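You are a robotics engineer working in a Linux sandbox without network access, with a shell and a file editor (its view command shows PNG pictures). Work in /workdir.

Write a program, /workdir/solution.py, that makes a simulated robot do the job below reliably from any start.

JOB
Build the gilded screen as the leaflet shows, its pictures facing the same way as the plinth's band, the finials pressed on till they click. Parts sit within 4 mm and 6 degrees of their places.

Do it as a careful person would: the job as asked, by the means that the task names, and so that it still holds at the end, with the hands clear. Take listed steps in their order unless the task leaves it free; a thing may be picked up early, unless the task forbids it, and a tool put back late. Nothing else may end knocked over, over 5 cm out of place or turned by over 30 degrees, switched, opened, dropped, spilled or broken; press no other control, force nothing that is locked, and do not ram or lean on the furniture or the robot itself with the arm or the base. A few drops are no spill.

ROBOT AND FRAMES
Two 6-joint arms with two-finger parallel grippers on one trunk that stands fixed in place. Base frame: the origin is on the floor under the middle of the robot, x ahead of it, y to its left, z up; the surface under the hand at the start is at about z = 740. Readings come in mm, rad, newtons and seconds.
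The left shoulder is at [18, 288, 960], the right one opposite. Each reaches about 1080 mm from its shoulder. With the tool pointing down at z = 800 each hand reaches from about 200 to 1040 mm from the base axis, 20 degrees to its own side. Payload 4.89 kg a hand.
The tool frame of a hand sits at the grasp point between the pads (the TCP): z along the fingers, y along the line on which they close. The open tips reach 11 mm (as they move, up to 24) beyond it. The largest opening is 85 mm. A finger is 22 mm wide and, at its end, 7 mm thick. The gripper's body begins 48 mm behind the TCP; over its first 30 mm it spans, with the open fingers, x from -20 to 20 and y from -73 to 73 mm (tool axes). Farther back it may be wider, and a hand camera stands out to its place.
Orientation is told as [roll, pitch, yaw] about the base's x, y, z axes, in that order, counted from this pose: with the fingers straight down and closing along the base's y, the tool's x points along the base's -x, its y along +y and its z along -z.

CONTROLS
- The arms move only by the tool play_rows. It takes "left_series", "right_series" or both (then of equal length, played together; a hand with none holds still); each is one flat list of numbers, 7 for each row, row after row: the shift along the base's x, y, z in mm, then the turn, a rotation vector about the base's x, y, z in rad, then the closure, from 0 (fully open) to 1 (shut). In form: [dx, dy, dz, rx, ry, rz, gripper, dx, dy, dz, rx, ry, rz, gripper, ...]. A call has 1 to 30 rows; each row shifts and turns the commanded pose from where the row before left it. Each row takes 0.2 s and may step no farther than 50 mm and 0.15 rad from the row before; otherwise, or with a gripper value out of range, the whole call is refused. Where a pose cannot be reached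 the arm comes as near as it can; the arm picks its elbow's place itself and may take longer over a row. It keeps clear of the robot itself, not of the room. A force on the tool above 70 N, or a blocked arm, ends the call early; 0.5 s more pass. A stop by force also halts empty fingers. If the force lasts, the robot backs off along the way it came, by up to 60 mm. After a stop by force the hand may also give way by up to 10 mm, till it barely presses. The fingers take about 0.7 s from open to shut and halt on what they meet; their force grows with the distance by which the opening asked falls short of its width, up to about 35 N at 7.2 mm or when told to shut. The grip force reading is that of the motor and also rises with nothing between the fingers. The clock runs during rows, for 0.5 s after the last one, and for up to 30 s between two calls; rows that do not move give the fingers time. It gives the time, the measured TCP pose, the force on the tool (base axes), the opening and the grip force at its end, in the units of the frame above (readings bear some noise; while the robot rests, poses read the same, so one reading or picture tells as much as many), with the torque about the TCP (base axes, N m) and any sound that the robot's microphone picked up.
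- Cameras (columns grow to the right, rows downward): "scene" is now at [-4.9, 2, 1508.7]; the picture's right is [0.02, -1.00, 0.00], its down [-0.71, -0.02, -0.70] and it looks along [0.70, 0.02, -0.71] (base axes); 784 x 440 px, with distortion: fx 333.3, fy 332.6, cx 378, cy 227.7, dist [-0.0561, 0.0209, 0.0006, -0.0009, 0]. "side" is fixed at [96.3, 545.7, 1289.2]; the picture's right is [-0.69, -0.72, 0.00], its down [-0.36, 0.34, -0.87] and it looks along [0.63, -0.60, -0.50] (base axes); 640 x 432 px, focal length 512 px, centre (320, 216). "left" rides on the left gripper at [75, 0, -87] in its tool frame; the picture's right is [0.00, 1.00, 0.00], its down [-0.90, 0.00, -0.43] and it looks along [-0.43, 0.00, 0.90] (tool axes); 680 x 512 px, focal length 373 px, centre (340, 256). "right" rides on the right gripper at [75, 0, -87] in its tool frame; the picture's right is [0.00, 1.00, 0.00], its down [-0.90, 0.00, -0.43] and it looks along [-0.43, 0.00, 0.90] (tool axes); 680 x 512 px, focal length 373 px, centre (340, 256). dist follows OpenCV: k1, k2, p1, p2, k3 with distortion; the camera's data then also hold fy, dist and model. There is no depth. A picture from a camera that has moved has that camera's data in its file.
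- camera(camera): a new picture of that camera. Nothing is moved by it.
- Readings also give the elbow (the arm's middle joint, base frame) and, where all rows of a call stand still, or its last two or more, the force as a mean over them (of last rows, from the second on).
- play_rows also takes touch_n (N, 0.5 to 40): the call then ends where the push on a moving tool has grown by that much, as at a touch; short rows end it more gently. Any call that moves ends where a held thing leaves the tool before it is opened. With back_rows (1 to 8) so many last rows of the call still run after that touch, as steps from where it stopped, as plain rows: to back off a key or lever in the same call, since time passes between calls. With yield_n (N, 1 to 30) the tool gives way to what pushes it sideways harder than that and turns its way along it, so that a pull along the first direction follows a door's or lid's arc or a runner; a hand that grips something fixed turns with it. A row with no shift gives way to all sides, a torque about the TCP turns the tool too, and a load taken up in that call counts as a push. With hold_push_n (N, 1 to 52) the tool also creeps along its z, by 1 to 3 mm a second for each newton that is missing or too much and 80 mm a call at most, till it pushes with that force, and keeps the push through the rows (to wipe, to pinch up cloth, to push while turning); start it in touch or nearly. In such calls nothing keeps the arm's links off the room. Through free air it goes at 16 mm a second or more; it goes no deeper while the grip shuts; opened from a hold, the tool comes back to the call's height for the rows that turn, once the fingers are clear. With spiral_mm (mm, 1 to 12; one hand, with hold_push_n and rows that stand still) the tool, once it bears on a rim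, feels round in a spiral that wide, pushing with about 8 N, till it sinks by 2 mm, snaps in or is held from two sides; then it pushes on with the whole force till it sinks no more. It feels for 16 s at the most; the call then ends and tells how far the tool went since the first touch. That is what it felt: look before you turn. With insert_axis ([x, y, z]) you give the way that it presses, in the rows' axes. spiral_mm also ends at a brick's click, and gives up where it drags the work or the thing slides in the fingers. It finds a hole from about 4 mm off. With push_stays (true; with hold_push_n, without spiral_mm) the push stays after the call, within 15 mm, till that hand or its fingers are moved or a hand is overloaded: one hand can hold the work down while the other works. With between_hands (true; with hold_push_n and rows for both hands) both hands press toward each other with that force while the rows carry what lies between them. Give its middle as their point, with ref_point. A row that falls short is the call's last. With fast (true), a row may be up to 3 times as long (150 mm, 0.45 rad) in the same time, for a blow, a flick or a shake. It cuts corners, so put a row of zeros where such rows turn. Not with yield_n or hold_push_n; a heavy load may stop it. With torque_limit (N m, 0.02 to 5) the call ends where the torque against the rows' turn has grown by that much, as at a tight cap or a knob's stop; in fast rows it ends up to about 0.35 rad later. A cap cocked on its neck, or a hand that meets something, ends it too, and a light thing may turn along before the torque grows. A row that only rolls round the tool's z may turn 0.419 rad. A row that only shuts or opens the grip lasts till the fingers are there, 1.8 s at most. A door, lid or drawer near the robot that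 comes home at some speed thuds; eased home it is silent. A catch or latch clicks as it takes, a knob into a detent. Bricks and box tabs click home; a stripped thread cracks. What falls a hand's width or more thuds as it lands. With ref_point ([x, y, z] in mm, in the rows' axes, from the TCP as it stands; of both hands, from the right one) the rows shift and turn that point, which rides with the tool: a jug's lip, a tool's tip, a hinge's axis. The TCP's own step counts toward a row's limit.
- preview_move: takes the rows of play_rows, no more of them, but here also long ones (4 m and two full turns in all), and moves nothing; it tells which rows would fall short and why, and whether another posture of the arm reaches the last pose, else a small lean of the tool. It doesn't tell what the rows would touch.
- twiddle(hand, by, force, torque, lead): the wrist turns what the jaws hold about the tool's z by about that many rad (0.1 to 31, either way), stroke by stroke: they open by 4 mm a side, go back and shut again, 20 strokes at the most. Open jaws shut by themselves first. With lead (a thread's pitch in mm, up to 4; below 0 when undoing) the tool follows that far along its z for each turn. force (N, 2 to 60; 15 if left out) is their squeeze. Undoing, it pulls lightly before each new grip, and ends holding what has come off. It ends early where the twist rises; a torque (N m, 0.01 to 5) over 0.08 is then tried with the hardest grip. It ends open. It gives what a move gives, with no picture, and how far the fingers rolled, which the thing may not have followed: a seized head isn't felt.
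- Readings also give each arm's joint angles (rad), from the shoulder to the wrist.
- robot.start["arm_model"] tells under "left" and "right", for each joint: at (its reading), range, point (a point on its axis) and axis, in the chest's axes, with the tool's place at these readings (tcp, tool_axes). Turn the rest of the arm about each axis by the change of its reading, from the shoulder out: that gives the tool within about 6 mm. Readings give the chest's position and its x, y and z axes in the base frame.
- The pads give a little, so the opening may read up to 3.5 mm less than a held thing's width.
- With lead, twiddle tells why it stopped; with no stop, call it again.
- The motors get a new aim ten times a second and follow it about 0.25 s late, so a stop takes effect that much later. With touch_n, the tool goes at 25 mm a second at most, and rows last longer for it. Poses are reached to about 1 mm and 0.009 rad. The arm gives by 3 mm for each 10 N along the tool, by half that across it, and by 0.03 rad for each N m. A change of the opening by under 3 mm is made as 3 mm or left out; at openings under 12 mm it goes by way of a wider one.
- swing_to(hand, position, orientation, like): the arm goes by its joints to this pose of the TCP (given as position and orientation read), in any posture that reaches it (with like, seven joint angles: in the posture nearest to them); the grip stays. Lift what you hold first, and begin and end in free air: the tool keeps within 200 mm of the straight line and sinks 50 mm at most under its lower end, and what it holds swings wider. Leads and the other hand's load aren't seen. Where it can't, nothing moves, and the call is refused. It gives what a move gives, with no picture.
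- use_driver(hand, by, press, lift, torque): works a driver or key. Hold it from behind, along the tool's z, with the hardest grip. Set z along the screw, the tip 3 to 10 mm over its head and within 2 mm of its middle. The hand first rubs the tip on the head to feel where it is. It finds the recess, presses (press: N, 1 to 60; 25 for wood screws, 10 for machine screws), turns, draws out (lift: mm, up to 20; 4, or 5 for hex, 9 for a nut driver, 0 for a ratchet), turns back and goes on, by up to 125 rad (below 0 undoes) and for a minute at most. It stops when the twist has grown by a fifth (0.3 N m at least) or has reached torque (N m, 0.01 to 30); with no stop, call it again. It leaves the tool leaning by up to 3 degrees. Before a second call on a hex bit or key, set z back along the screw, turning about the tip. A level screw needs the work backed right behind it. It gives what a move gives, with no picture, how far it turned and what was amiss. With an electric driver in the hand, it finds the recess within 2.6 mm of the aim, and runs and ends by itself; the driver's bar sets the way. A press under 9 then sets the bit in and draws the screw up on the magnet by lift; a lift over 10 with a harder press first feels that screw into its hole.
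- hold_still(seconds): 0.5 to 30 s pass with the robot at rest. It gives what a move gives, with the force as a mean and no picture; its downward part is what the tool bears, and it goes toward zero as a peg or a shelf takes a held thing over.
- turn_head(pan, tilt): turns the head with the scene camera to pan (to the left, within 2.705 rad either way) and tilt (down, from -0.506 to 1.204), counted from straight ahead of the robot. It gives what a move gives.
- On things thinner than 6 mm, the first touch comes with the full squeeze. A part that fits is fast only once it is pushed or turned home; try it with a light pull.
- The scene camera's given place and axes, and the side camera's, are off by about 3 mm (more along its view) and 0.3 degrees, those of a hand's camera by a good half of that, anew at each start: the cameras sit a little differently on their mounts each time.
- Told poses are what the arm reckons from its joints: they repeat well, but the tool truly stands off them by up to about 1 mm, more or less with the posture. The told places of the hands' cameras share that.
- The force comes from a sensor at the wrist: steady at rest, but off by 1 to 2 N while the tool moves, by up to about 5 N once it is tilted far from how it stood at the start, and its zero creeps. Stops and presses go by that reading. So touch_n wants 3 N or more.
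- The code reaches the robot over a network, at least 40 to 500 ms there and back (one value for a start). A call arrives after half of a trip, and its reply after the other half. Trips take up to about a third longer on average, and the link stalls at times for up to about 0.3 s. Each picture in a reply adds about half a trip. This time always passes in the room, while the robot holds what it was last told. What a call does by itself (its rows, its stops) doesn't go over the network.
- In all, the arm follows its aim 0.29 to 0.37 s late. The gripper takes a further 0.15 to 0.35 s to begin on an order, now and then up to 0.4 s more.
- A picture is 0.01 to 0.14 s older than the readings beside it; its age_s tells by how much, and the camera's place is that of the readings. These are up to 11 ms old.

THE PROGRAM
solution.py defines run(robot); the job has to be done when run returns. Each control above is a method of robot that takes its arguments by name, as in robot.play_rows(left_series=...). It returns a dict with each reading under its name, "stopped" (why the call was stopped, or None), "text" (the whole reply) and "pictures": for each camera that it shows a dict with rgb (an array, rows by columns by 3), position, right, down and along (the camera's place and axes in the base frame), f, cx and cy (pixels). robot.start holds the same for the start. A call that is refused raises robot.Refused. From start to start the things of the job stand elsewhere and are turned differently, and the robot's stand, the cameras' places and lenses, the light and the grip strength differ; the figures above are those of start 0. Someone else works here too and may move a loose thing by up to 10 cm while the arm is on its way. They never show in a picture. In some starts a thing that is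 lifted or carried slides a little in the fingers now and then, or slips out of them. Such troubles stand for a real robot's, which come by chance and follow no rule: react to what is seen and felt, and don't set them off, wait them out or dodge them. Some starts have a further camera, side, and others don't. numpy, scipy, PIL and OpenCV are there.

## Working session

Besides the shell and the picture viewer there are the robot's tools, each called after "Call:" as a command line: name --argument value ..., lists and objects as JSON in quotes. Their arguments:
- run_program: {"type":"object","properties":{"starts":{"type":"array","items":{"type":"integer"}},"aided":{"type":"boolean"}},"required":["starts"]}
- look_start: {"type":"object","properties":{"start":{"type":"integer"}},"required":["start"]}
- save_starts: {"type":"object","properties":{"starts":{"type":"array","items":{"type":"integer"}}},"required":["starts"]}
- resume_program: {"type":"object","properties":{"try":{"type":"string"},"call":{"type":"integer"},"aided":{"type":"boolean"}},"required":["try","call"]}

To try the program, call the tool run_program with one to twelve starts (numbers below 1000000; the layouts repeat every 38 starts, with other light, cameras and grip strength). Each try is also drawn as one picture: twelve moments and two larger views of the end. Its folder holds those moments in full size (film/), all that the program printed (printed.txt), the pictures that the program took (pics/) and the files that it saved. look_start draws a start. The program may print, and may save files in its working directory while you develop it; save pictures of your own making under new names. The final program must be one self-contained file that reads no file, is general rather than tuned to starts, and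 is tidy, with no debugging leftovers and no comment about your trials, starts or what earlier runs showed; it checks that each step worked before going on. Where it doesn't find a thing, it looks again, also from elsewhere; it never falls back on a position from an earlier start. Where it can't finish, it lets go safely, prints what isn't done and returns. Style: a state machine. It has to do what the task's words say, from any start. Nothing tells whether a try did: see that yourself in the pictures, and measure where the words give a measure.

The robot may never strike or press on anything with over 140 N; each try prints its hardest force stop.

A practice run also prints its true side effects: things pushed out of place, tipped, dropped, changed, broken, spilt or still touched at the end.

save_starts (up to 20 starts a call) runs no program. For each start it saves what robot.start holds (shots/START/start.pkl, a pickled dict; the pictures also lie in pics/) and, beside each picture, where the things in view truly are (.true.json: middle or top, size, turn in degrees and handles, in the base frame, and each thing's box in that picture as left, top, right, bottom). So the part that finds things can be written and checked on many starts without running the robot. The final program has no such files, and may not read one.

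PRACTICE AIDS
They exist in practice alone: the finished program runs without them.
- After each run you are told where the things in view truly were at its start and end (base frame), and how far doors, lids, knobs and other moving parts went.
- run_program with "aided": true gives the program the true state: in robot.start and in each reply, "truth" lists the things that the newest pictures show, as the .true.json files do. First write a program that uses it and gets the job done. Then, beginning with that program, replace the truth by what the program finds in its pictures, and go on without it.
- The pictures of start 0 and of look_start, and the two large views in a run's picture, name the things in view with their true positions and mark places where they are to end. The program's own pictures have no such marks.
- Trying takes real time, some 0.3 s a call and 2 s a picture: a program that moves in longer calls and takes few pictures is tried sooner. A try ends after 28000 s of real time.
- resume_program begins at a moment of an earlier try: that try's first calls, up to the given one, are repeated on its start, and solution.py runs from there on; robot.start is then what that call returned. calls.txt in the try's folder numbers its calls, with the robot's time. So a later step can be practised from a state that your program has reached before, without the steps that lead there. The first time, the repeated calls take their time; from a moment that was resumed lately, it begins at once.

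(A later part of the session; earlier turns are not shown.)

```bash
cd /workdir; cat src/f_hand.py; cat src/h_plan.py
```

```text
# ------------------------------------------------------------------ moving a hand

# The clearance kept by each box of a hand: palm, fingers, wrist with camera, arm.
MARGINS = np.array([4] + [0.8, 2, 3, 3] * 2 + [4] * 3 + [15] * 5)
# How far a hand stands back before it takes a part, how far once it is clear, and how much it opens to let go.
STANDOFF, CLEAR, RELEASE = 35.0, 70.0, 9.0
# How far from the tool's axis a camera has its target, clear of the fingers.
AIM = 0.25
SIGHTS = np.array([heading(turn) * np.cos(dip) - Z * np.sin(dip)
                   for dip in (0.3, 0.55, 0.75, 0.98, 1.2, 1.45) for turn in np.arange(24) * np.pi / 12])
# The room that is left under a carried part, which may slide down between the pads.
SLIDE = 20.0
# How near the two grippers may come to each other.
HAND_GAP = 5.0
# The motors' aim moves in whole mm and in turns of this size.
TURN_STEP = np.radians(0.5)


class Trouble(Exception):
    """A step did not go as planned; the job looks again and makes a new plan."""


def back(tool, distance):
    return tool @ pose(-distance * Z)


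def raised(frame, height):
    return shifted(frame, height * Z)


def apart(first, second):
    """How far two poses are from each other, with a turn counted as a way."""
    return norm(first[:3, 3] - second[:3, 3]) + 100 * norm(turn_between(first, second))


def on_grid(start, goal):
    """The pose nearest to a goal that whole steps of the motors' aim lead to."""
    turn = np.round(turn_between(start, goal) / TURN_STEP) * TURN_STEP
    return pose(start[:3, 3] + np.round(goal[:3, 3] - start[:3, 3]), pose(turn=turn)[:3, :3] @ start[:3, :3])


class Link:
    """Calls the robot's controls and keeps its newest readings."""

    def __init__(self, robot):
        self.robot = robot
        self.readings = dict(robot.start)
        self.heard, self.popped = [], False

    def call(self, control, **arguments):
        try:
            reply = getattr(self.robot, control)(**arguments)
        except self.robot.Refused as refusal:
            raise Trouble(f'{control} was refused: {refusal}') from refusal
        self.readings.update(reply)
        self.heard.append(str(reply.get('heard')))
        self.popped |= 'pop' in self.heard[-1]
        return reply

    def clicked(self):
        return any('snap' in sound or 'click' in sound for sound in self.heard)


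class Hand:
    """One arm with its gripper, its camera and the part that it holds."""

    def __init__(self, side, link):
        self.side, self.link = side, link
        start = link.readings
        self.arm = Arm(np.add(start['arm_model'][side]['point'][0], start['chest position']))
        self.home = facing((440, np.sign(self.arm.base[1]) * 590, 1100), -Z, Y)
        self.parked = self.boxes(self.home, WIDEST)
        self.asked = WIDEST
        self.tried = []
        self.correction, self.neutral = np.eye(4), NEUTRAL
        self.part, self.grip, self.bite = None, None, 0
        self.by_touch = False
        self.other = None

    def reading(self, name):
        return np.array(self.link.readings[f'{self.side}_{name}'], float)

    @property
    def tool(self):
        turn = Rotation.from_euler('xyz', self.reading('orientation')).as_matrix()
        return pose(self.reading('position'), turn * (-1, 1, -1))

    @property
    def opening(self):
        return float(np.clip(self.reading('width'), 0, WIDEST))

    def boxes(self, tool, opening):
        return gripper_boxes(tool, opening) + self.arm.boxes(tool)

    def load(self, tool):
        return placed(tool @ self.grip, self.part.kind.shape.hull) if self.part else []

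    def body(self):
        """Boxes round the arm and its load as they stand."""
        return self.boxes(self.tool, self.opening) + self.load(self.tool)

    def room(self, tool, opening, obstacles):
        """About how many mm the hand has to spare at a pose; below 0 where it can't stand.

        The other arm's home is always kept free.
        """
        spare = self.arm.spare(tool)
        if spare < 0:
            return spare
        return min(spare / 2, (gaps(self.boxes(tool, opening), obstacles + self.other.parked) - MARGINS).min())

    def stretch(self, tool):
        """The cost of a pose near the end of the arm's reach; it has to be reached from above, too."""
        spare = self.arm.spare(raised(tool, 30))
        return 1.5 * max(1 - spare / 30, 0) if spare >= 0 else np.inf

    def wariness(self, tool):
        """The cost of a grasp for being like those that this hand has tried in vain."""
        return sum(2.5 * np.exp(-apart(tool, tried) / 60) for tried in self.tried)

    def least_room(self, tools, opening, obstacles):
        least = np.inf
        for tool in tools:
            least = min(least, self.room(tool, opening, obstacles))
            if least < 0:
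                break
        return least

    def calibrate(self):
        """Finds how the camera sits off its told place, from the open finger pads in its picture."""
        view, pads, tool = View(self.picture()), pad_marks(self.opening), self.tool
        right, down, along = view.told[:3, :3].T
        found = scan(pads, [tool], lattice((right, 6, 0.5), (down, 6, 0.5), (along, 9, 1)), [view], 0.27)[0][1]
        rough = pose(view.told[:3, :3].T @ (tool[:3, 3] - found[:3, 3]))
        change, _ = adjust([(view, pads, (), lambda x: inverse(view.told @ rough @ nudge(x)) @ tool)],
                           [3, 3, 3, 0.002, 0.002, 0.002], (3, 3, 2, 2, 1.5, 1.5))
        self.correction = rough @ nudge(change)

    def picture(self):
        return self.link.call('camera', camera=self.side)['pictures'][self.side]

    def look(self):
        blockers = self.other.boxes(self.other.tool, self.other.opening)
        return View(self.picture(), self.correction, placed(self.tool, finger_boxes(self.opening)),
                    blockers, self.neutral)

    def play(self, poses, **options):
        """Moves through poses, one to a row, and comes to rest; returns the last reply."""
        poses = [self.tool] + poses + (poses[-1:] or [self.tool])
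        rows = [[*(b[:3, 3] - a[:3, 3]), *turn_between(a, b), 1 - self.asked / WIDEST]
                for a, b in zip(poses, poses[1:])]
        for batch in np.array_split(rows, 1 + (len(rows) - 1) // 30):
            reply = self.link.call('play_rows', **{f'{self.side}_series': batch.ravel().tolist()}, **options)
            if self.part and (self.opening < self.bite - 4.5 or 'left the tool' in str(reply['stopped'])):
                name, self.part = self.part.kind.name, None
                raise Trouble(f'the {name} slipped out of the {self.side} hand')
            if reply['stopped']:
                break
        return reply

    def move(self, *goals, step=40.0, **options):
        """Goes straight from goal to goal through free air."""
        for goal in goals:
            reply = self.play(self.arm.path(self.tool, on_grid(self.tool, goal), step), **options)
            if reply['stopped'] or apart(self.tool, goal) > 15:
                self.by_touch = True
                self.give_up(goal, reply)
                raise Trouble(f'the {self.side} hand fell short of its goal')

    def give_up(self, goal, reply):
        """Returns how many mm a move fell short; the motors are kept from pushing on toward its goal."""
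        short = self.tool[:3, 3] - goal[:3, 3]
        if norm(short) > 3 and not reply['stopped']:
            self.play(self.arm.path(self.tool, shifted(self.tool, short), 10))
        return norm(short)

    def aim(self, goal):
        """Brings the sole of the held part to where a goal has it, leaning a little if that helps."""
        sole = apply(self.grip, self.part.kind.sole)

        def offsets(tool):
            return apply(goal, sole) - apply(tool, sole)

        def miss(tool):
            return np.linalg.norm(offsets(tool) * (1, 1, 0.2), axis=1).max() + 15 * norm(turn_between(tool, goal))

        for _ in range(3):
            leans = lattice((X, TURN_STEP, TURN_STEP), (Y, TURN_STEP, TURN_STEP))
            turned = [pose(turn=lean) @ on_grid(self.tool, goal) for lean in leans]
            best = min((on_grid(self.tool, shifted(tool, offsets(tool).mean(0))) for tool in turned), key=miss)
            if miss(self.tool) < miss(best) + 0.3:
                break
            self.move(best, step=4, touch_n=8)

    def feel(self, goal, force, step=4.0):
        """Goes toward a pose till the push has grown by force; returns how many mm are left."""
        way = self.arm.path(self.tool, on_grid(self.tool, goal), step, 0.04)
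        return self.give_up(goal, self.play(way, touch_n=force))

    def open_to(self, opening):
        self.asked = float(np.clip(opening, 0, WIDEST))
        self.play([self.tool])

    def seize(self, part, grasp):
        """Moves in on a part by touch and shuts the fingers on it."""
        tool = part.pose @ grasp.tool
        self.move(back(tool, STANDOFF), step=8)
        if self.feel(tool, 5, step=3) > 2.5:
            raise Trouble(f'the fingers met something beside the {part.kind.name}')
        self.open_to(0)
        if abs(self.opening - grasp.width) > 3.5:
            raise Trouble(f'the fingers closed to {self.opening:.0f} mm instead of {grasp.width:.0f} mm')
        self.part, self.grip, self.bite = part, inverse(grasp.tool), self.opening

    def regrip(self, held):
        """Notes the pose at which the held part is seen; how a finial is rolled doesn't matter."""
        if self.part.kind is FINIAL:
            held = facing(held[:3, 3], held[:3, 2], (self.tool @ self.grip)[:3, 1])
        self.grip = inverse(self.tool) @ held
        return held

    def let_go(self, width=None, lift=2.0):
        """Opens a little wider than the part is, rises, and draws back by touch as far as the arm allows."""
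        self.part = None
        self.open_to((width or self.opening) + RELEASE)
        way = (back(raised(self.tool, lift), far) for far in np.linspace(0, CLEAR, 15))
        way = list(itertools.takewhile(lambda tool: self.arm.spare(tool) > -10, way))
        if self.play(way[:1] + way, touch_n=8)['stopped']:
            raise Trouble(f'the {self.side} hand caught on something as it drew back')

    def goes(self, goal, obstacles, roomy=False):
        """Goes to a pose round the obstacles and the other arm; tells whether there was a way.

        A narrow way, if one is allowed, is gone slowly and by touch; so is any way after a mishap.
        """
        if apart(self.tool, goal) < 1:
            return True
        if self.room(goal, self.opening, self.other.body()) < 0:
            return False
        router = Router(self, goal, obstacles + self.other.body())
        chain = router.plain(0.1)
        if chain and not self.by_touch:
            self.move(*chain)
        elif chain or not roomy:
            chain = chain or router.plain(0.02) or router.winding(0.02) or router.plain(0) or router.winding(0)
            self.move(*chain or [], step=15, touch_n=12)
        return bool(chain)

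    def spread(self, opening, obstacles):
        """Sets the empty fingers to an opening, at the nearest place where they have room for that."""
        if abs(opening - self.asked) < 1:
            return
        widths, others = np.linspace(self.opening, opening, 4), obstacles + self.other.body()
        places = (self.tool, back(self.tool, 50), raised(self.tool, 80), raised(self.tool, 160))
        self.travel(next((place for place in places if all(self.room(place, width, others) > 2 for width in widths)),
                         self.home), obstacles)
        self.open_to(opening)

    def travel(self, goal, obstacles, opening=None):
        """Goes to a pose round the obstacles, with an opening; the other arm makes way where it has to."""
        if opening is not None:
            self.spread(opening, obstacles)
        if not self.goes(goal, obstacles):
            if self.other.part or apart(self.other.tool, self.other.home) < 20:
                raise Trouble(f'no free way for the {self.side} hand')
            if not (self.other.goes(self.other.home, obstacles) and self.goes(goal, obstacles)):
                raise Trouble(f'the other arm bars the way of the {self.side} hand')

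    def viewpoints(self, target, distance, obstacles, cost, like):
        """Free poses that show a target from different sides, as (cost, pose), the best first.

        cost(eye) rates a place of the camera; the wrist is turned much as in the pose like.
        """
        eyes = target - distance * SIGHTS
        prices, waiting, given = [cost(eye) for eye in eyes], [], []
        for index in np.argsort(prices):
            waiting.sort(key=lambda entry: entry[0])
            while waiting and waiting[0][0] <= prices[index]:
                total, tool = waiting.pop(0)
                if (all(apart(tool, other) > 100 for other in given)
                        and all(self.room(tool, opening, obstacles) > 12 for opening in (WIDEST, 40))):
                    given.append(tool)
                    yield total, tool
            level = facing(eyes[index], SIGHTS[index], np.cross(Z, SIGHTS[index]))
            for roll in np.arange(8) * np.pi / 4:
                tool = level @ spin(Z, roll) @ spin(Y, AIM) @ pose(-CAMERA)
                waiting.append((prices[index] + 0.1 * abs(self.arm.twist(tool) - self.arm.twist(like)), tool))

    def visit(self, viewpoints, obstacles):
        """Goes with open fingers to the first of some viewpoints that it can get to; tells whether it did."""
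        self.spread(WIDEST, obstacles)
        return any(self.goes(tool, obstacles, roomy=True) for _, tool in itertools.islice(viewpoints, 4))


class Router:
    """Finds a chain of straight moves that takes a hand to a goal.

    The way keeps 10 mm clear; near an end that has less, the clearance grows by widening for each mm.
    """

    def __init__(self, hand, goal, obstacles):
        self.hand, self.obstacles, self.known = hand, obstacles, {}
        self.start, self.goal, self.opening = hand.tool, goal, hand.opening
        self.ends = [(tool, min(self.room(tool), 2) - 1) for tool in (self.start, goal)]

    def room(self, tool):
        room = self.hand.room(tool, self.opening, self.obstacles)
        load = self.hand.load(tool) + self.hand.load(raised(tool, -SLIDE))
        return min(room, gaps(load, self.obstacles).min()) if load else room

    def is_free(self, first, second, widening):
        key = first.tobytes(), second.tobytes(), widening
            self.known[key] = all(
                self.room(tool) >= min([10] + [least + widening * apart(tool, end) for end, least in self.ends])
                for tool in self.hand.arm.path(first, second, 15, 0.07))

    def escapes(self, tool, widening):
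        """Short chains that lead from a pose toward free air."""
        homeward = unit((self.hand.arm.base - tool[:3, 3]) * (1, 1, 0))
< truncated lines 324-339 >
...ins.sort(key=lambda chain: sum(30 + apart(a, b) for a, b in zip(chain, chain[1:])))
        return next((chain[1:] for chain in chains
                     if all(self.is_free(a, b, widening) for a, b in zip(chain, chain[1:]))), None)

    def winding(self, widening):
        """A free chain found by growing random branches from both ends till they meet, or None."""
        chance, trees = np.random.default_rng(0), ([[self.start]], [[self.goal]])
        for turn in range(600):
            own, other = trees[turn % 2], trees[1 - turn % 2]
            chain = max((own[index] for index in chance.integers(len(own), size=3)), key=lambda chain: chain[-1][2, 3])
            size = chance.uniform(0.2, 1)
            step = shifted(chain[-1], size * chance.normal((0, 0, 40), 30)) @ pose(turn=size * chance.normal(0, 0.2, 3))
            if self.is_free(chain[-1], step, widening):
                own.append(chain + [step])
                nearest = min(other, key=lambda rival: apart(rival[-1], step))
                if self.is_free(step, nearest[-1], widening):
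                    return (own[-1] + nearest[::-1] if turn % 2 == 0 else nearest + own[-1][::-1])[1:]
        return None


# ------------------------------------------------------------------ choosing grasps

HOVER = 12.0
# Where no grasp has room, the fingers may feel their way in with so much less clearance.
SQUEEZE = 3.0
COST_LIMIT = 12.0


def tight(room):
    """The cost of having only so many mm to spare."""
    return 2 / (1 + room) if room >= 0 else np.inf


def lean_costs(tools):
    """The cost of leaning the tool; one that points upward is ruled out."""
    down = -tools[..., 2, 2]
    return np.where(down > -0.1, 0.6 * np.arccos(np.clip(down, -1, 1)) ** 2, np.inf)


def unlike(options, most):
    """The cheapest of some (cost, leg, ...), no two of them with much the same grasp."""
    kept = []
    for option in sorted((option for option in options if option[0] < np.inf), key=lambda option: option[0]):
        hand, tool = option[1].hand, option[1].grasp.tool
        rivals = [leg.grasp.tool for _, leg, *_ in kept if leg.hand is hand]
        if len(rivals) < most and all(apart(tool, rival) > 30 or norm((tool - rival)[:3, 3]) > 12 for rival in rivals):
            kept.append(option)
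    return kept


class Leg:
    """One hand's share in moving a part: its grasp, and how far it opens to take the part.

    A hand that gets the part from the other one meets it at the part's pose meeting.
    """

    def __init__(self, hand, grasp, opening=None, squeeze=0):
        self.hand, self.grasp, self.opening, self.squeeze = hand, grasp, opening, squeeze
        self.meeting = None


class Plan:
    """How a part gets into a slot.

    legs:  the hands that hold it in turn
    twin:  the turn with which the part goes into its seat; None if it is only laid down elsewhere
    sink:  how far above the seat it is let go
    """

    def __init__(self, cost, part, slot, legs, twin, sink):
        self.cost, self.part, self.slot, self.legs = cost, part, slot, legs
        self.twin, self.sink = twin, sink


class Planner:
    """Weighs the ways to bring one part into one slot."""

    def __init__(self, hands, scene, part, slot, squeeze=0):
        self.hands, self.scene, self.part, self.slot = hands, scene, part, slot
        self.kind, self.obstacles, self.squeeze = part.kind, scene.obstacles(part), squeeze
        self.neighbours = [(middle, half - squeeze) for middle, half in self.obstacles]
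        self.rest, self.seat = scene.settled(part), scene.jig @ slot.seat
        self.tools = np.array([grasp.tool for grasp in self.kind.grasps])
        self.costs = np.array([grasp.cost for grasp in self.kind.grasps])
        self.pick_costs = self.costs + lean_costs(self.rest @ self.tools)

    def seat_costs(self, tools):
        """The cost of each tool's lean at the seat, and of a camera that sees the joint from too high."""
        tools = self.seat @ tools
        sight = tools[..., :3, :3] @ CAMERA + tools[..., :3, 3] - apply(self.scene.jig, self.slot.joint)
        return lean_costs(tools) + 0.8 * np.maximum(unit(sight)[..., 2] - 0.5, 0)

    def take(self, hand, grasp):
        """The cost of picking the part up with a grasp, and the leg that does it."""
        tool, around = self.rest @ grasp.tool, self.neighbours + placed(self.rest, self.kind.shape.hull)
        room = hand.room(tool, grasp.width, self.neighbours)
        if room >= 0 and hand.room(raised(tool, 40), grasp.width, self.neighbours) >= 0:
            for extra, cost in ((22, 0), (14, 0.4), (9, 1.0), (5, 2.0)):
                opening = min(grasp.width + extra, WIDEST)
                way = hand.least_room([back(tool, far) for far in (0, 12, STANDOFF, CLEAR)], opening, around)
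                if way >= 0:
                    cost += hand.stretch(back(tool, STANDOFF)) + hand.wariness(tool)
                    return cost + tight(room) + tight(way), Leg(hand, grasp, opening, self.squeeze)
        return np.inf, None

    def put(self, hand, grasp, twin):
        """The cost of setting the part in with a grasp, and how far it then has to sink by itself."""
        tool, top = self.seat @ twin @ grasp.tool, self.kind.stroke + HOVER
        opening = min(grasp.width + RELEASE, WIDEST)
        if hand.room(raised(tool, top), grasp.width, self.obstacles) < 0:
            return np.inf, None
        for sink in range(0, self.kind.sinks + 1, 2):
            low = raised(tool, sink)
            if hand.room(low, opening, self.obstacles) >= (1 if sink else 0):
                down = [raised(tool, height) for height in np.linspace(sink, top, 5)]
                away = [back(low, far) for far in (0, 15, STANDOFF, CLEAR)]
                seated = self.obstacles + placed(self.seat, self.kind.shape.hull)
                room = min(hand.least_room(down, grasp.width, self.obstacles), hand.least_room(away, opening, seated))
                return 0.06 * sink + 2 * tight(room) + hand.stretch(raised(tool, top)), sink
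        return np.inf, None

    def direct(self, limit):
        """The best plan under a cost limit by which one hand takes the part and sets it in, or None."""
        twins, best = self.kind.twins, None
        costs = self.pick_costs[:, None] + self.seat_costs(np.array(twins) @ self.tools[:, None])
        for index in np.argsort(costs.min(1)):
            if costs[index].min() + 0.6 >= limit:
                break
            for hand in self.hands:
                taking, leg = self.take(hand, self.kind.grasps[index])
                for turn in np.argsort(costs[index]):
                    cost = costs[index, turn] + taking
                    if cost + 0.6 >= limit:
                        break
                    putting, sink = self.put(hand, leg.grasp, twins[turn])
                    if cost + putting < limit:
                        limit = cost + putting
                        best = Plan(limit, self.part, self.slot, [leg], twins[turn], sink)
        return best

    def from_hand(self, hand):
        """The best plan for the part as a hand now holds it, or None."""
        leg, plans = Leg(hand, Grasp(inverse(hand.grip), hand.opening, 0)), []
        for twin in self.kind.twins:
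            cost, sink = self.put(hand, leg.grasp, twin)
            cost += self.seat_costs(twin @ leg.grasp.tool)
            if cost < np.inf:
                plans.append(Plan(cost, self.part, self.slot, [leg], twin, sink))
        return min(plans, key=lambda plan: plan.cost) if plans else self.relay([(0, [leg])])

    def starts(self):
        """Some good ways to pick the part up, as (cost, legs), the best first."""
        options = [(cost + taking, leg)
                   for grasp, cost in zip(self.kind.grasps, self.pick_costs) if cost < 9
                   for hand in self.hands for taking, leg in [self.take(hand, grasp)]]
        return [(cost, [leg]) for cost, leg in unlike(options, 12)]

    def aside(self):
        """A plan that only takes the part out of a tight spot, or None."""
        return next((Plan(cost, self.part, self.slot, legs, None, 0) for cost, legs in self.starts), None)

    def relay(self, starts):
        """The best plan that goes on from one of some (cost, legs) with one or two hand-overs, or None."""
        if not starts or self.kind is FINIAL:
            return None
        options = [(cost + putting, Leg(hand, grasp), sink)
                   for grasp, cost in zip(self.kind.grasps, self.costs + self.seat_costs(self.tools)) if cost < 4
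                   for hand in self.hands for putting, sink in [self.put(hand, grasp, UPRIGHT)]]
        ends = [(cost, leg.hand, Grasp(inverse(twin) @ leg.grasp.tool, leg.grasp.width, 0), twin, sink)
                for cost, leg, sink in unlike(options, 20) for twin in self.kind.twins]
        return self.last_pass(starts, ends) or self.last_pass(self.middle_pass(starts), ends)

    def middle_pass(self, starts):
        """Some good ways to go on from the best starts with a hand-over, as (cost, legs)."""
        grasps = [grasp for grasp in self.kind.grasps if grasp.cost < 2.3]
        options = [(cost + grasp.cost + passing, leg, legs)
                   for cost, legs in starts[:3] for grasp in grasps[::1 + len(grasps) // 400]
                   for passing, leg in [self.pass_on(legs[-1], grasp)]]
        return [(cost, legs + [leg]) for cost, leg, legs in unlike(options, 20)]

    def last_pass(self, starts, ends):
        """The best plan that joins a start to a grasp that can set the part in, or None."""
        pairs = [(first + last, legs, grasp, twin, sink) for first, legs in starts
                 for last, hand, grasp, twin, sink in ends if hand is not legs[-1].hand]
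        best = None
        for cost, legs, grasp, twin, sink in sorted(pairs, key=lambda pair: pair[0]):
            if best and cost + 1 >= best.cost:
                break
            passing, leg = self.pass_on(legs[-1], grasp)
            if cost + passing < (best.cost if best else np.inf):
                best = Plan(cost + passing, self.part, self.slot, legs + [leg], twin, sink)
        return best

    def pass_on(self, giver, grasp):
        """The cost of passing the part to a grasp of the other hand, and the leg of that hand."""
        taker, room = Leg(giver.hand.other, grasp, min(grasp.width + 18, WIDEST)), np.inf
        for mover, opening, holder in ((taker, taker.opening, giver), (giver, giver.grasp.width + RELEASE, taker)):
            holding = gripper_boxes(holder.grasp.tool, holder.grasp.width)
            for far in (0, 15, STANDOFF, CLEAR):
                moving = gripper_boxes(back(mover.grasp.tool, far), opening)
                room = min(room, gaps(moving, holding).min() - HAND_GAP)
                if room < 0 or gaps(moving, self.kind.shape.hull).min() < 2:
                    return np.inf, None
        for meeting in self.meetings(giver, taker):
            if all(self.meeting_room(meeting, *legs) >= 0 for legs in ((taker, giver), (giver, taker))):
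                taker.meeting = meeting
                return 1 + 3 * tight(room), taker
        return np.inf, None

    def meetings(self, *legs):
        """Poses of the part over the board at which each hand comes from its own side, the best first."""
        left, right = (apply(leg.grasp.tool, (20, 0, -200)) for leg in sorted(legs, key=lambda leg: leg.hand.side))
        frame = facing(self.kind.centre, unit(left - right), self.kind.centre - (left + right) / 2)
        x, _, z = self.scene.jig[:3, 3]
        for height, dip, yaw, roll in itertools.product((130, 210, 290), (0.4, 0, 0.9, 1.4), (0, 0.4, -0.4),
                                                        (0, 0.4, -0.4)):
            place = (np.clip(x - 110, 520, 620), 0, z + height)
            turn = spin(Z, yaw) @ spin(Y, -dip) @ spin(X, roll) @ facing(0 * X, Y, -Z)
            yield pose(place) @ turn @ inverse(frame)

    def meeting_room(self, meeting, mover, holder):
        """How many mm one hand has to spare where it meets the other, and on its way there."""
        tools = [back(meeting @ mover.grasp.tool, far) for far in (0, CLEAR)]
        other = holder.hand.boxes(meeting @ holder.grasp.tool, holder.grasp.width)
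        room = mover.hand.least_room(tools, WIDEST, self.obstacles) - 12
        if room < 0:
            return room
        arms = [solid for tool in tools for solid in mover.hand.arm.boxes(tool)]
        load = placed(meeting, self.kind.shape.hull)
        return min(room, gaps(arms, other).min() - 20, gaps(load, self.obstacles).min() - 20)


def best_plan(planners):
    """The plan for the first slot that has one, given each slot's planners; else one that moves a part aside."""
    for rivals in planners:
        plan = None
        for planner in rivals:
            plan = planner.direct(plan.cost if plan else COST_LIMIT) or plan
        for planner in rivals:
            plan = plan or planner.relay(planner.starts)
        if plan:
            return plan
    return next(filter(None, (planner.aside() for rivals in planners for planner in rivals)), None)


def resting_pose(hand, scene):
    """A pose of the tool at which its part lies on a free spot, steadily if that can be."""
    kind, obstacles = hand.part.kind, scene.obstacles()
    steady = [rest.frame @ twin @ inverse(hand.grip) for rest in kind.rests if not rest.holder for twin in kind.twins]
    turns = sorted(steady, key=lambda tool: tool[2, 2])[:2] + [facing(0 * X, -Z, Y), facing(0 * X, unit(X - Z), Y)]
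    for turn, spot, yaw in itertools.product(turns, scene.free_spots()[:20], (0, 1, -1, 2, -2, 3, -3, 4)):
        tool = pose(spot, yaw * np.pi / 4 * Z) @ pose(turn=turn[:3, :3])
        tips = corners(placed(tool, finger_boxes(hand.opening)))
        tool = raised(tool, spot[2] - np.vstack([apply(tool @ hand.grip, kind.shape.points), tips])[:, 2].min())
        above = raised(tool, 20)
        if (hand.least_room([above, raised(above, SLIDE), back(above, CLEAR)], WIDEST, obstacles) > 12
                and gaps(hand.load(above), obstacles).min() > 12):
            return tool
    raise Trouble('there is no free spot')


def pressing_pose(hands, point, depth, obstacles):
    """The hand and pose with which one shut finger's end best presses a point down by depth."""
    options = []
    for hand, lean, yaw in itertools.product(hands, (0, 0.15, 0.3), np.arange(4) * QUARTER):
        along = np.sin(lean) * unit((point - hand.arm.base) * (1, 1, 0)) - np.cos(lean) * Z
        tool = facing(point, along, heading(yaw)) @ pose((0, -3.75, -finger_tip(0)))
        room = hand.least_room([raised(tool, STANDOFF), tool, raised(tool, -depth)], 0, obstacles)
        options.append((min(room, 10) - 10 * lean - abs(hand.arm.twist(tool)), hand, tool, room))
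    _, hand, tool, room = max(options, key=lambda option: option[0])
    if room < -2:
        raise Trouble('no hand can come down on the part')
    return hand, tool
```

```bash
cd /workdir; cat src/z_dev.py; cat x7.py; cat rp.py; cat t95.py; cat dr.sh; cat pv.py
```

```text
# ---- development layer: log, snapshots, recorder
import pickle, time, base64, traceback, sys
LOG = []
def log(*a): LOG.append(' '.join(str(np.round(x, 1 if np.ndim(x) else 2).tolist()).replace(', ', ' ') if isinstance(x, (np.ndarray, float, np.floating)) else str(x) for x in a))
def rel(a, b):
    d = inverse(a) @ b
    return np.r_[d[:3, 3], np.degrees(Rotation.from_matrix(d[:3, :3]).as_rotvec())]
class Recorder:
    def __init__(self, robot):
        self.robot, self.start, self.Refused, self.replies, self.n, self.now = robot, robot.start, robot.Refused, [], 0, 0
    def __getattr__(self, name):
        def call(**kw):
            self.n += 1
            try: r = getattr(self.robot, name)(**kw)
            except self.Refused as e:
                self.replies.append(('refused', str(e))); log('   #%d REFUSED' % self.n, name, e); raise
            rec = dict(r)
            if rec.get('pictures'): rec['pictures'] = {k: {a: b for a, b in p.items() if a != 'rgb'} for k, p in rec['pictures'].items()}
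            self.replies.append((name, rec)); self.now = r.get('time_s', self.now)
            if name == 'play_rows':
                side = 'left' if 'left_series' in kw else 'right'; rows = np.reshape(kw[side + '_series'], (-1, 7))
                extra = {k: v for k, v in kw.items() if 'series' not in k}
                log('   #%d' % self.n, side[0], len(rows), 'rows', rows[:, :3].sum(0), extra or '', '->', np.array(r[side + '_position']), 'F', np.array(r[side + '_wrist_force']), 'w', r[side + '_width'], (r['stopped'] or '').replace('the force on the tool changed by as much as was asked', 'touch').split('; the commanded pose')[0],
                    {k: r[k] for k in r if 'sound' in k or 'heard' in k} or '')
            else: log('   #%d' % self.n, name, kw)
            return r
        return call
KN = {k.name: k for k in KINDS}
def snapshot(job):
    s = job.scene
    return dict(jig=s.jig, holders=s.holders, leaflet=s.leaflet, parts=[(p.kind.name, p.pose, p.holder, p.quality) for p in s.parts],
                filled=[[x.filled for x in st] for st in s.steps], hands=[(h.correction, h.neutral, h.asked) for h in job.hands], surveys=job.surveys,
                model=job.link.readings['arm_model'], readings={k: v for k, v in job.link.readings.items() if k not in ('pictures', 'truth')})
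def restore(job, d):
    s = job.scene = Scene(d['jig']); s.holders, s.leaflet = d['holders'], d['leaflet']
    s.parts = [Part(KN[n], *a) for n, *a in d['parts']]
    for st, f in zip(s.steps, d['filled']):
        for x, y in zip(st, f):
            x.filled = y
            if y: job.finished[x] = Plan(0, Part(x.kind, s.jig @ x.seat), x, [Leg(job.hands[0], x.kind.grasps[0], 40)], UPRIGHT, 0)
    for h in job.hands: h.grip = np.eye(4)
    for h, (c, n, a) in zip(job.hands, d['hands']): h.correction, h.neutral, h.asked = c, n, a
    job.surveys = d['surveys']
def traced(cls, name, after):
    f = getattr(cls, name)
    def g(self, *a, **k):
        before = copy.copy(a[0].pose) if name == 'follow' else None
        t = time.process_time(); r = f(self, *a, **k); after(self, a, r, before, time.process_time() - t); return r
    setattr(cls, name, g)
traced(Scene, 'follow', lambda s, a, r, b, t: log('  follow', a[0].kind.name, r, 'q', a[0].quality, rel(b, a[0].pose)))
traced(Scene, 'measure', lambda s, a, r, b, t: log('  measure', len(a[0]), 'q', r[2], 'off', min((rel(r[1] @ w, r[0]) * np.r_[np.diag(w)[:3], np.diag(w)[:3]].round() for w in (a[1].kind.twins if a[1].kind is not FINIAL else [UPRIGHT])), key=lambda d: np.abs(d[3:]).sum()) if a[1].kind is not FINIAL else np.r_[r[0][:3, 3] - r[1][:3, 3], np.degrees(r[0][:2, 2])], 'moved', rel(a[2], r[0]), 'anchor', rel(s.jig @ a[1].seat, r[1])[:2], 'jig', rel(np.eye(4), s.jig)[[0, 1, 2, 5]], '%.0fs' % t))
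_lo = lock_on
def lock_on(v, b):
    c = v.camera; r = _lo(v, b)
    if not r or norm((v.camera - c)[:3, 3]) > 3.5: log('  lock', r, (v.camera - c)[:3, 3])
    return r
traced(Scene, 'search', lambda s, a, r, b, t: log('  search', a[0].name, a[1][0].fallen if a[1] else '', [(apply(inverse(s.jig), p.centre).round().tolist(), round(float(p.quality), 2)) for p in s.parts if p.kind is a[0]], '%.0fs' % t))
_bp = best_polish
def best_polish(*a):
    r = _bp(*a)
    if not a[3]: log('  inhand q', r[1], rel(a[1], r[0]))
    return r
_ps = paint_share
def paint_share(*a, **k):
    r = _ps(*a, **k)
    if sys._getframe(1).f_code.co_name in ('height_over_seat', 'follow'): log('  paint', float(r))
    return r
_fp = find_plinth
def find_plinth(v):
    r = _fp(v); log('  plinth', r[1], r[0][:3, 3] if r[0] is not None else ''); return r
class Stop(Exception): pass
def run(robot):
    rec = Recorder(robot); snaps = {}; t0 = time.time()
    if RESUME:
        d = pickle.loads(base64.b64decode(RESUME)); rec.start = dict(d['readings'], **robot.start)
    job = Job(rec); said = []
    if RESUME: restore(job, d)
    if 'before' in globals(): before(job)
    def wrap(state):
        f = getattr(job, state.name.lower())
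        def g():
            log(state.name, 'call', rec.n, 't', rec.now, 'real', round(time.time() - t0))
            if state is State.CHOOSE:
                snaps[rec.n] = copy.deepcopy(snapshot(job))
                if len(job.scene.built()) >= STOP_AT: raise Stop
            try: r = f()
            except Trouble as e:
                log('  TROUBLE', e); said.append(state.name[:3] + ':' + (job.plan.slot.kind.name[:4] if job.plan else '')); raise
            if state in (State.CHOOSE, State.REPLAN) and job.plan and r in (State.APPROACH, State.CARRY, State.HAND_OVER):
                p = job.plan; log('  plan', p.slot.kind.name, p.slot.seat[1, 3], 'cost', p.cost, 'sink', p.sink, 'from', apply(inverse(job.scene.jig), p.part.centre), [(l.hand.side, l.grasp.width, l.opening, l.grasp.tool[:3, 3].round(1).tolist(), l.grasp.tool[:3, 2].round(2).tolist()) for l in p.legs])
            return r
        setattr(job, state.name.lower(), g)
    for state in State:
        if state is not State.DONE: wrap(state)
    global print
    say = print; print = lambda *a: log('  PRINT', *a)
    try:
        job.run(State.CHOOSE if RESUME else State.PREPARE)
    except Stop:
        if 'experiment' in globals():
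            try: experiment(job)
            except Exception: log(traceback.format_exc()); said.append('EXC')
    except Exception:
        log(traceback.format_exc()); said.append('EXC')
    print = say
    open('log.txt', 'w').write('\n'.join(LOG) + '\n'); pickle.dump(dict(snaps=snaps, replies=rec.replies, start={k: v for k, v in rec.start.items()}, resume=RESUME), open('rec.pkl', 'wb'))
    say('built', len(job.scene.built()) if job.scene else 0, 'calls', rec.n, 't', round(rec.now), 'real', round(time.time() - t0), 'cpu', round(time.process_time()), 'MB', __import__('resource').getrusage(0).ru_maxrss // 1024, *said[:12])
def before(job):
    rng = np.random.default_rng(int(abs(sum(job.link.readings['left_position'])) * 10) + 7)
    drops = set(rng.choice([0, 2, 3, 4, 5, 6, 7, 8, 9, 10, 11, 12, 13, 14, 16, 18], 3, replace=False).tolist())
    log('DROPS', sorted(drops))
    align = job.align
    def align2():
        n = len(job.scene.built())
        if n in drops:
            drops.discard(n); hand = job.hand; slot = job.plan.slot
            off = np.r_[rng.uniform(-3, 3), rng.uniform(-1.5, 1.5), 0]
            hand.move(shifted(job.tool_at(slot.kind.stroke + HOVER + rng.uniform(0, SLIDE)), off), step=5)
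            log('  DROP', slot.kind.name, apply(inverse(job.scene.jig) @ hand.tool @ hand.grip, slot.kind.centre))
            part, hand.part = hand.part, None
            hand.open_to(hand.opening + 9); hand.play([hand.tool] * 2); hand.part = part; hand.open_to(0)
        return align()
    job.align = align2
traced(Scene, 'find_caught', lambda s, a, r, b, t: log('  caught', r, rel(s.jig @ a[1].seat @ a[2], a[0].pose), '%.0fs' % t))
"""offline access to a recorded run"""
from dv import *
STOP_AT=99; RESUME=None
exec(compile(open('/workdir/src/z_dev.py').read(),'z_dev.py','exec'))
class Run:
    def __init__(s,name):
        s.dir=glob.glob(f'/workdir/runs/{name}*')[0] if not os.path.isdir(f'/workdir/runs/{name}') else f'/workdir/runs/{name}'
        s.R=pickle.load(open(s.dir+'/rec.pkl','rb')); s.rep=s.R['replies']
        files=[f for f in sorted(glob.glob(s.dir+'/pics/*.png'),key=lambda f:int(os.path.basename(f).split('_')[0])) if not os.path.basename(f).startswith('000_')]
        cams=[i+1 for i,(n,r) in enumerate(s.rep) if n=='camera']; s.files=dict(zip(cams,files[-len(cams):]))
    def reply(s,n):
        name,r=s.rep[n-1]; r=copy.deepcopy(r)
        if name=='camera':
            for p in r['pictures'].values(): p['rgb']=cv2.imread(s.files[n])[:,:,::-1].copy()
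        return r
    def job(s,n):
        """the job with the newest snapshot before call n and the readings after call n-1"""
        class Rob:
            start=dict(s.R['start']); Refused=ZeroDivisionError
            def __getattr__(r,name):
                def call(**k):
                    r.n+=1; assert s.rep[r.n-1][0]==name,(r.n,name,s.rep[r.n-1][0]); return s.reply(r.n)
                return call
        rob=Rob(); rob.n=n-1; j=Job(rob); ks=[k for k in s.R['snaps'] if k<n]
        if ks: restore(j,s.R['snaps'][max(ks)])
        for name,r in s.rep[:n-1]:
            if name!='refused': j.link.readings.update(r)
        return j
    def view(s,n):
        j=s.job(n); side=list(s.rep[n-1][1]['pictures'])[0]
        return j.hands[side=='right'].look() if side!='scene' else View(s.reply(n)['pictures']['scene'])
from rp import *
r=Run('030_start199'); r0=Run('029_start199')
j=r0.job(189); s=j.scene
def view(n):
    for name,x in r.rep[:n-1]: j.link.readings.update(x)
    p=r.reply(n)['pictures']; side=list(p)[0]; h=j.hands[side=='right']; h.picture=lambda: p[side]
    return h.look()
s.parts = [p for p in s.parts if not (p.kind is GREEN and norm(apply(inverse(s.jig), p.centre)[:2] - (-14.7, -344.6)) < 10)]
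for ns in ((8,11),(1,2)):
  vs=[view(n) for n in ns]
  slot=s.steps[1][2]; s.measure(vs,slot,s.jig@slot.seat)
  for slot in s.steps[1][::-1][:2]+s.steps[2][1:]+s.steps[3][1:2]+s.steps[4]:
    t=time.time(); f=s.find_caught(slot,UPRIGHT,vs); print(slot.kind.name,slot.seat[1,3],round(time.time()-t))
    for q,p,fr in sorted(f,key=lambda x:-x[0]-.5*x[1])[:3]: print('   ',round(q,2),round(p,2),rel(s.jig@slot.seat,fr).round(1))
#!/bin/bash
# dr.sh RUN: the states, troubles and measures from the first drop on
grep -v "camera {\|  paint\|PRINT While\|   #\|  lock\|  search\|  follow" /workdir/runs/$1/log.txt | sed 's/ t [0-9.]* real [0-9]*//; s/ jig .*//; s/ moved \[[^]]*\]//' | awk -v s=${2:-0} '/ call /{n=$3} n>=s' | cut -c1-${4:-150} | head -${3:-80}
"""pv.py RUN first last [cols] [scale]: montage of the pictures taken in these calls"""
import sys,glob,os,pickle,cv2
from mont import mont
d='runs/'+sys.argv[1]; rep=pickle.load(open(d+'/rec.pkl','rb'))['replies']
files=[f for f in sorted(glob.glob(d+'/pics/*.png'),key=lambda f:int(os.path.basename(f).split('_')[0])) if not os.path.basename(f).startswith('000_')]
cams=[i+1 for i,(n,r) in enumerate(rep) if n=='camera']; F=dict(zip(cams,files[-len(cams):]))
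want=[c for a in sys.argv[2].split(',') for c in range(int(a.split('-')[0]),int(a.split('-')[-1])+1) if c in F]
ims=[]
for c in want:
    im=cv2.imread(F[c]); im=(255*(im/255.)**0.8).astype('uint8'); cv2.putText(im,f'{c} '+F[c].split('_')[-1][:1],(5,25),0,0.9,(0,255,255),2); ims.append(im)
print(want); mont(ims,'v/a.png',int(sys.argv[3]) if len(sys.argv)>3 else 3,float(sys.argv[4]) if len(sys.argv)>4 else 0.62,0)
```

```bash
cd /workdir; grep -n "DROP\|TROUBLE\|caught" runs/033_start186/log.txt | cut -c1-160; grep -n "plan beam" runs/033_start186/log.txt | cut -c1-200
```

```text
1:DROPS [6, 12, 14]
372:  DROP green panel [-2.7 -81.4 166.9]
376:  TROUBLE the green panel slipped out of the right hand
807:  DROP star panel [-1.8 -82.0 193.2]
811:  TROUBLE the star panel slipped out of the right hand
862:  TROUBLE the beam stuck on its way down
895:  TROUBLE the beam stuck on its way down
929:  TROUBLE the beam stuck on its way down
1011:  TROUBLE the beam stuck on its way down
1044:  TROUBLE the beam stuck on its way down
1120:  TROUBLE the beam stuck on its way down
1154:  TROUBLE the beam stuck on its way down
1241:  TROUBLE the beam stuck on its way down
1278:  TROUBLE the beam stuck on its way down
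1401:  DROP finial [-1.9 -121.9 189.8]
1405:  TROUBLE the finial slipped out of the left hand
1424:  caught False [0.0 0.0 0.0 0.0 0.0 -0.0] 0s
822:  plan beam 0.0 cost 2.04 sink 0 from [-135.4 -137.4 -20.5] [('left', 28, 50, [0.0, 0.0, 29.1], [0.0, 0.0, -1.0])]
867:  plan beam 0.0 cost 1.11 sink 0 from [-135.0 -136.9 -22.2] [('left', 28.0, None, [0.3, 0.8, 28.2], [-0.0, -0.0, -1.0])]
876:  plan beam 0.0 cost 1.06 sink 0 from [-135.1 -137.3 -22.2] [('left', 28.0, None, [0.3, -1.6, 28.5], [0.0, 0.08, -1.0])]
900:  plan beam 0.0 cost 1.02 sink 0 from [-135.4 -137.2 -22.2] [('left', 28.0, None, [0.0, -1.8, 27.9], [0.0, 0.09, -1.0])]
908:  plan beam 0.0 cost 0.97 sink 0 from [-135.5 -137.2 -22.2] [('left', 28.0, None, [-0.1, -3.5, 28.0], [0.0, 0.17, -0.99])]
968:  plan beam 0.0 cost 2.04 sink 0 from [-130.6 -116.2 -20.6] [('right', 28, 50, [0.0, 0.0, 29.1], [0.0, 0.0, -1.0])]
1016:  plan beam 0.0 cost 1.2 sink 0 from [-128.3 -116.4 -20.6] [('right', 28.0, None, [0.5, -0.1, 29.6], [0.01, -0.0, -1.0])]
1025:  plan beam 0.0 cost 1.24 sink 0 from [-127.7 -116.6 -20.6] [('right', 28.0, None, [0.8, -1.9, 29.3], [0.01, 0.08, -1.0])]
1083:  plan beam 0.0 cost 2.06 sink 0 from [-130.3 -117.3 -21.0] [('left', 28, 50, [0.0, 0.0, 29.1], [0.0, 0.0, -1.0])]
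1125:  plan beam 0.0 cost 1.07 sink 0 from [-127.0 -115.6 -21.2] [('left', 28.0, None, [0.1, -0.1, 28.8], [-0.0, -0.0, -1.0])]
1134:  plan beam 0.0 cost 1.03 sink 0 from [-127.0 -114.6 -21.2] [('left', 28.0, None, [-0.0, 1.3, 30.6], [-0.0, -0.09, -1.0])]
1196:  plan beam 0.0 cost 2.06 sink 0 from [-130.1 -123.1 -20.7] [('right', 28, 50, [0.0, 0.0, 29.1], [0.0, 0.0, -1.0])]
1246:  plan beam 0.0 cost 1.3 sink 0 from [-130.7 -123.1 -20.8] [('right', 28.0, None, [0.8, -0.2, 29.6], [0.01, -0.0, -1.0])]
1255:  plan beam 0.0 cost 1.14 sink 0 from [-129.9 -123.0 -20.8] [('right', 28.0, None, [0.3, -2.1, 29.2], [0.01, 0.09, -1.0])]
1317:  plan beam 0.0 cost 3.47 sink 0 from [-130.3 -117.2 -21.0] [('left', 28, 50, [0.0, 0.0, 29.1], [0.0, 0.0, -1.0])]
```

```bash
cd /workdir; cat src/e_view.py | sed -n 95,233p
```

```text
        return PAINTS[paint](*(sample(self.tint, self.project(points)) - self.neutral).T)

    def outline(self, shape, frame, blockers=(), every=1):
        """The visible edge points of a part, in its own frame, and their normals in the picture."""
        edges = shape.outline(apply(inverse(frame), self.eye), every)
        edges = edges[self.sees(apply(frame, edges[:, :3]), blockers)]
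        points = apply(frame, edges[:, :3])
        run = self.project(points + edges[:, 3:] @ frame[:3, :3].T) - self.project(points)
        length = np.linalg.norm(run, axis=1)
        keep = length * np.linalg.norm(points - self.eye, axis=1) > 0.2 * self.focal[0]
        return edges[keep, :3], (run[:, ::-1] * (1, -1))[keep] / length[keep, None]

    def strength(self, spread):
        """For each direction and pixel: how clearly an edge lies within spread pixels (0 to 255).

        A map for a wide spread has half as many rows and columns.
        """
        if spread not in self.strengths:
            dx = cv2.Sobel(self.tint * CONTRAST, cv2.CV_32F, 1, 0, scale=1 / 8)
            dy = cv2.Sobel(self.tint * CONTRAST, cv2.CV_32F, 0, 1, scale=1 / 8)
            xx, xy, yy = (cv2.GaussianBlur(v.sum(2), (0, 0), 0.6) for v in (dx * dx, dx * dy, dy * dy))
            maps = []
            for angle in np.arange(BINS) * np.pi / BINS:
                cos, sin = np.float32(np.cos(angle)), np.float32(np.sin(angle))
                across = np.maximum(cos * cos * xx + 2 * cos * sin * xy + sin * sin * yy, 0)
                edge = np.maximum(np.sqrt(across) - 1.5 * np.sqrt(np.abs(xx + yy - across)), 0) ** 2
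                edge = edge / (edge + 0.035 ** 2)
                if spread:
                    edge = cv2.GaussianBlur(cv2.dilate(edge, np.ones((2 * spread + 1,) * 2)),
                                            (0, 0), 0.6 * spread)
                if spread > 1:
                    edge = cv2.resize(edge, None, fx=0.5, fy=0.5, interpolation=cv2.INTER_AREA)
                maps.append(np.pad(np.uint8(255 * edge[1:-1, 1:-1]), 1))
            self.strengths[spread] = np.stack(maps)
        return self.strengths[spread]

    def score(self, points, normals, shifts, spread):
        """For each shift of some edge points: how many of them lie within spread mm of an edge."""
        if not len(points):
            return np.zeros(len(shifts))
        local = np.float32(apply(inverse(self.camera), points).T)
        pixels = spread * self.focal[0] / local[2].mean()
        strength = self.strength(min(SPREADS, key=lambda size: abs(size - pixels)))
        bins = np.round(np.arctan2(normals[:, 1], normals[:, 0]) * BINS / np.pi).astype(np.int32) % BINS
        seen = self.lens(*(local[:, None] + np.float32(shifts @ self.camera[:3, :3]).T[..., None]))
        _, height, width = strength.shape
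        columns, rows = (np.clip(place * np.float32(width / self.size[0]), 0, size - 1).astype(np.int32)
                         for place, size in zip(seen, (width, height)))
        return strength.take((bins * height + rows) * width + columns).sum(1, np.int32) / 255

    def nearest_edges(self, pixels, normals, reach):
        """Along each normal: the offset to the likeliest edge, and how clear it is (0 to 1)."""
        offsets = np.arange(-reach - 1.5, reach + 1.6, 0.5)
        spots = pixels[:, None] + offsets[None, :, None] * normals[:, None]
        along = (normals[:, ::-1] * (1, -1))[:, None]
        profile = sum(sample(self.tint, spots + side * along) for side in (-1, 0, 1)) * CONTRAST / 3
        slope = np.linalg.norm(profile[:, 4:] - profile[:, :-4], axis=2) / 2
        left, middle, right = slope[:, :-2], slope[:, 1:-1], slope[:, 2:]
        offsets = offsets[3:-3]
        clear = middle ** 2 / (middle ** 2 + 0.03 ** 2) * ((middle >= left) & (middle > right))
        best = (clear * np.exp(-0.5 * (offsets / reach) ** 2)).argmax(1)
        rows = np.arange(len(best))
        bend = np.minimum((left - 2 * middle + right)[rows, best], -1e-6)
        fine = np.clip(0.25 * (left - right)[rows, best] / bend, -0.25, 0.25)
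        return offsets[best] + fine, clear[rows, best]


def nudge(change):
    """A small pose from a shift and a rotation vector."""
    return pose(change[:3], change[3:])


def adjust(terms, sigma, reaches):
    """Least squares on edges, near zero by sigma.

    Each term is (view, shape, blockers, relative), where relative(unknowns) is the pose of the
    shape in the frame of the view's camera. Returns the unknowns and each term's matched and
    expected number of edge points.
    """
    sigma = np.asarray(sigma, float)
    unknowns = np.zeros(len(sigma))
    for reach in reaches:
        rows, misses, weights, matches = [], [], [], []
        for view, shape, blockers, relative in terms:
            frame = relative(unknowns)
            points, normals = view.outline(shape, view.camera @ frame, blockers)
            if not len(points):
                matches.append((0.0, 0))
                continue
            pixels = view.pixels(apply(frame, points))
            miss, clear = view.nearest_edges(pixels, normals, reach)
            moved = [view.pixels(apply(relative(unknowns + step), points))
                     for step in np.diag(sigma * 1e-3)]
            rows.append(((np.array(moved) - pixels) * normals).sum(2).T * 1e3)
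            misses.append(miss)
            weights.append(clear)
            matches.append((float((clear * np.exp(-0.5 * (miss / 0.8) ** 2)).sum()), len(points)))
        if rows:
            rows, misses, weights = np.vstack(rows), np.concatenate(misses), np.concatenate(weights)
            step = np.zeros(len(sigma))
            for _ in range(4):
                robust = weights / (1 + ((misses - rows @ step) / (0.4 * reach)) ** 2) ** 2 * 2 / reach
                normal = (rows.T * robust) @ rows + np.eye(len(sigma))
                step = np.linalg.solve(normal, (rows.T * robust) @ misses - unknowns / sigma)
            unknowns = unknowns + step * sigma
    return unknowns, np.array(matches)


def refine(shape, frame, views, sigma, blockers=(), axes=np.eye(4), centre=(0, 0, 0),
           reaches=(3, 3, 2, 2, 1.5, 1.5)):
    """Fits a part's pose to pictures; returns the pose and the share of its edges that match.

    sigma bounds the shifts along and turns about the given axes (the base's by default).
    """
    pivot = pose(apply(frame, centre), axes[:3, :3])
    rest = inverse(pivot) @ frame
    terms = [(view, shape, in_sight(view.eye, pivot[:3, 3], shape.reach, blockers),
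              lambda change, seen=inverse(view.camera) @ pivot: seen @ nudge(change) @ rest)
             for view in views]
    change, matches = adjust(terms, sigma, reaches)
    return pivot @ nudge(change) @ rest, matches[:, 0].sum() / (matches[:, 1].sum() + 5)


def scan(shape, frames, shifts, views, spread, blockers=(), most=200, pull=0.0):
    """Tries each pose with each shift; returns (score, pose) of its best shift, best first.

    Each mm of shift costs pull, which settles what the pictures leave open.
    """
    found, traced = [], None
    in_way = [in_sight(view.eye, frames[0][:3, 3], shape.reach, blockers) for view in views]
    for frame in frames:
        if traced is None or np.abs(frame - traced)[:3, :3].max() > 0.17:
            traced, outlines = frame, [view.outline(shape, frame, solids, 1 + len(shape.edges) // most)
                                       for view, solids in zip(views, in_way)]
        total = sum(view.score(apply(frame, points), normals, shifts, spread)
                    for view, (points, normals) in zip(views, outlines))
        total = total / (5 + sum(len(points) for points, _ in outlines)) - pull * np.linalg.norm(shifts, axis=1)
        found.append((total.max(), shifted(frame, shifts[total.argmax()])))
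    return sorted(found, key=lambda entry: -entry[0])
```

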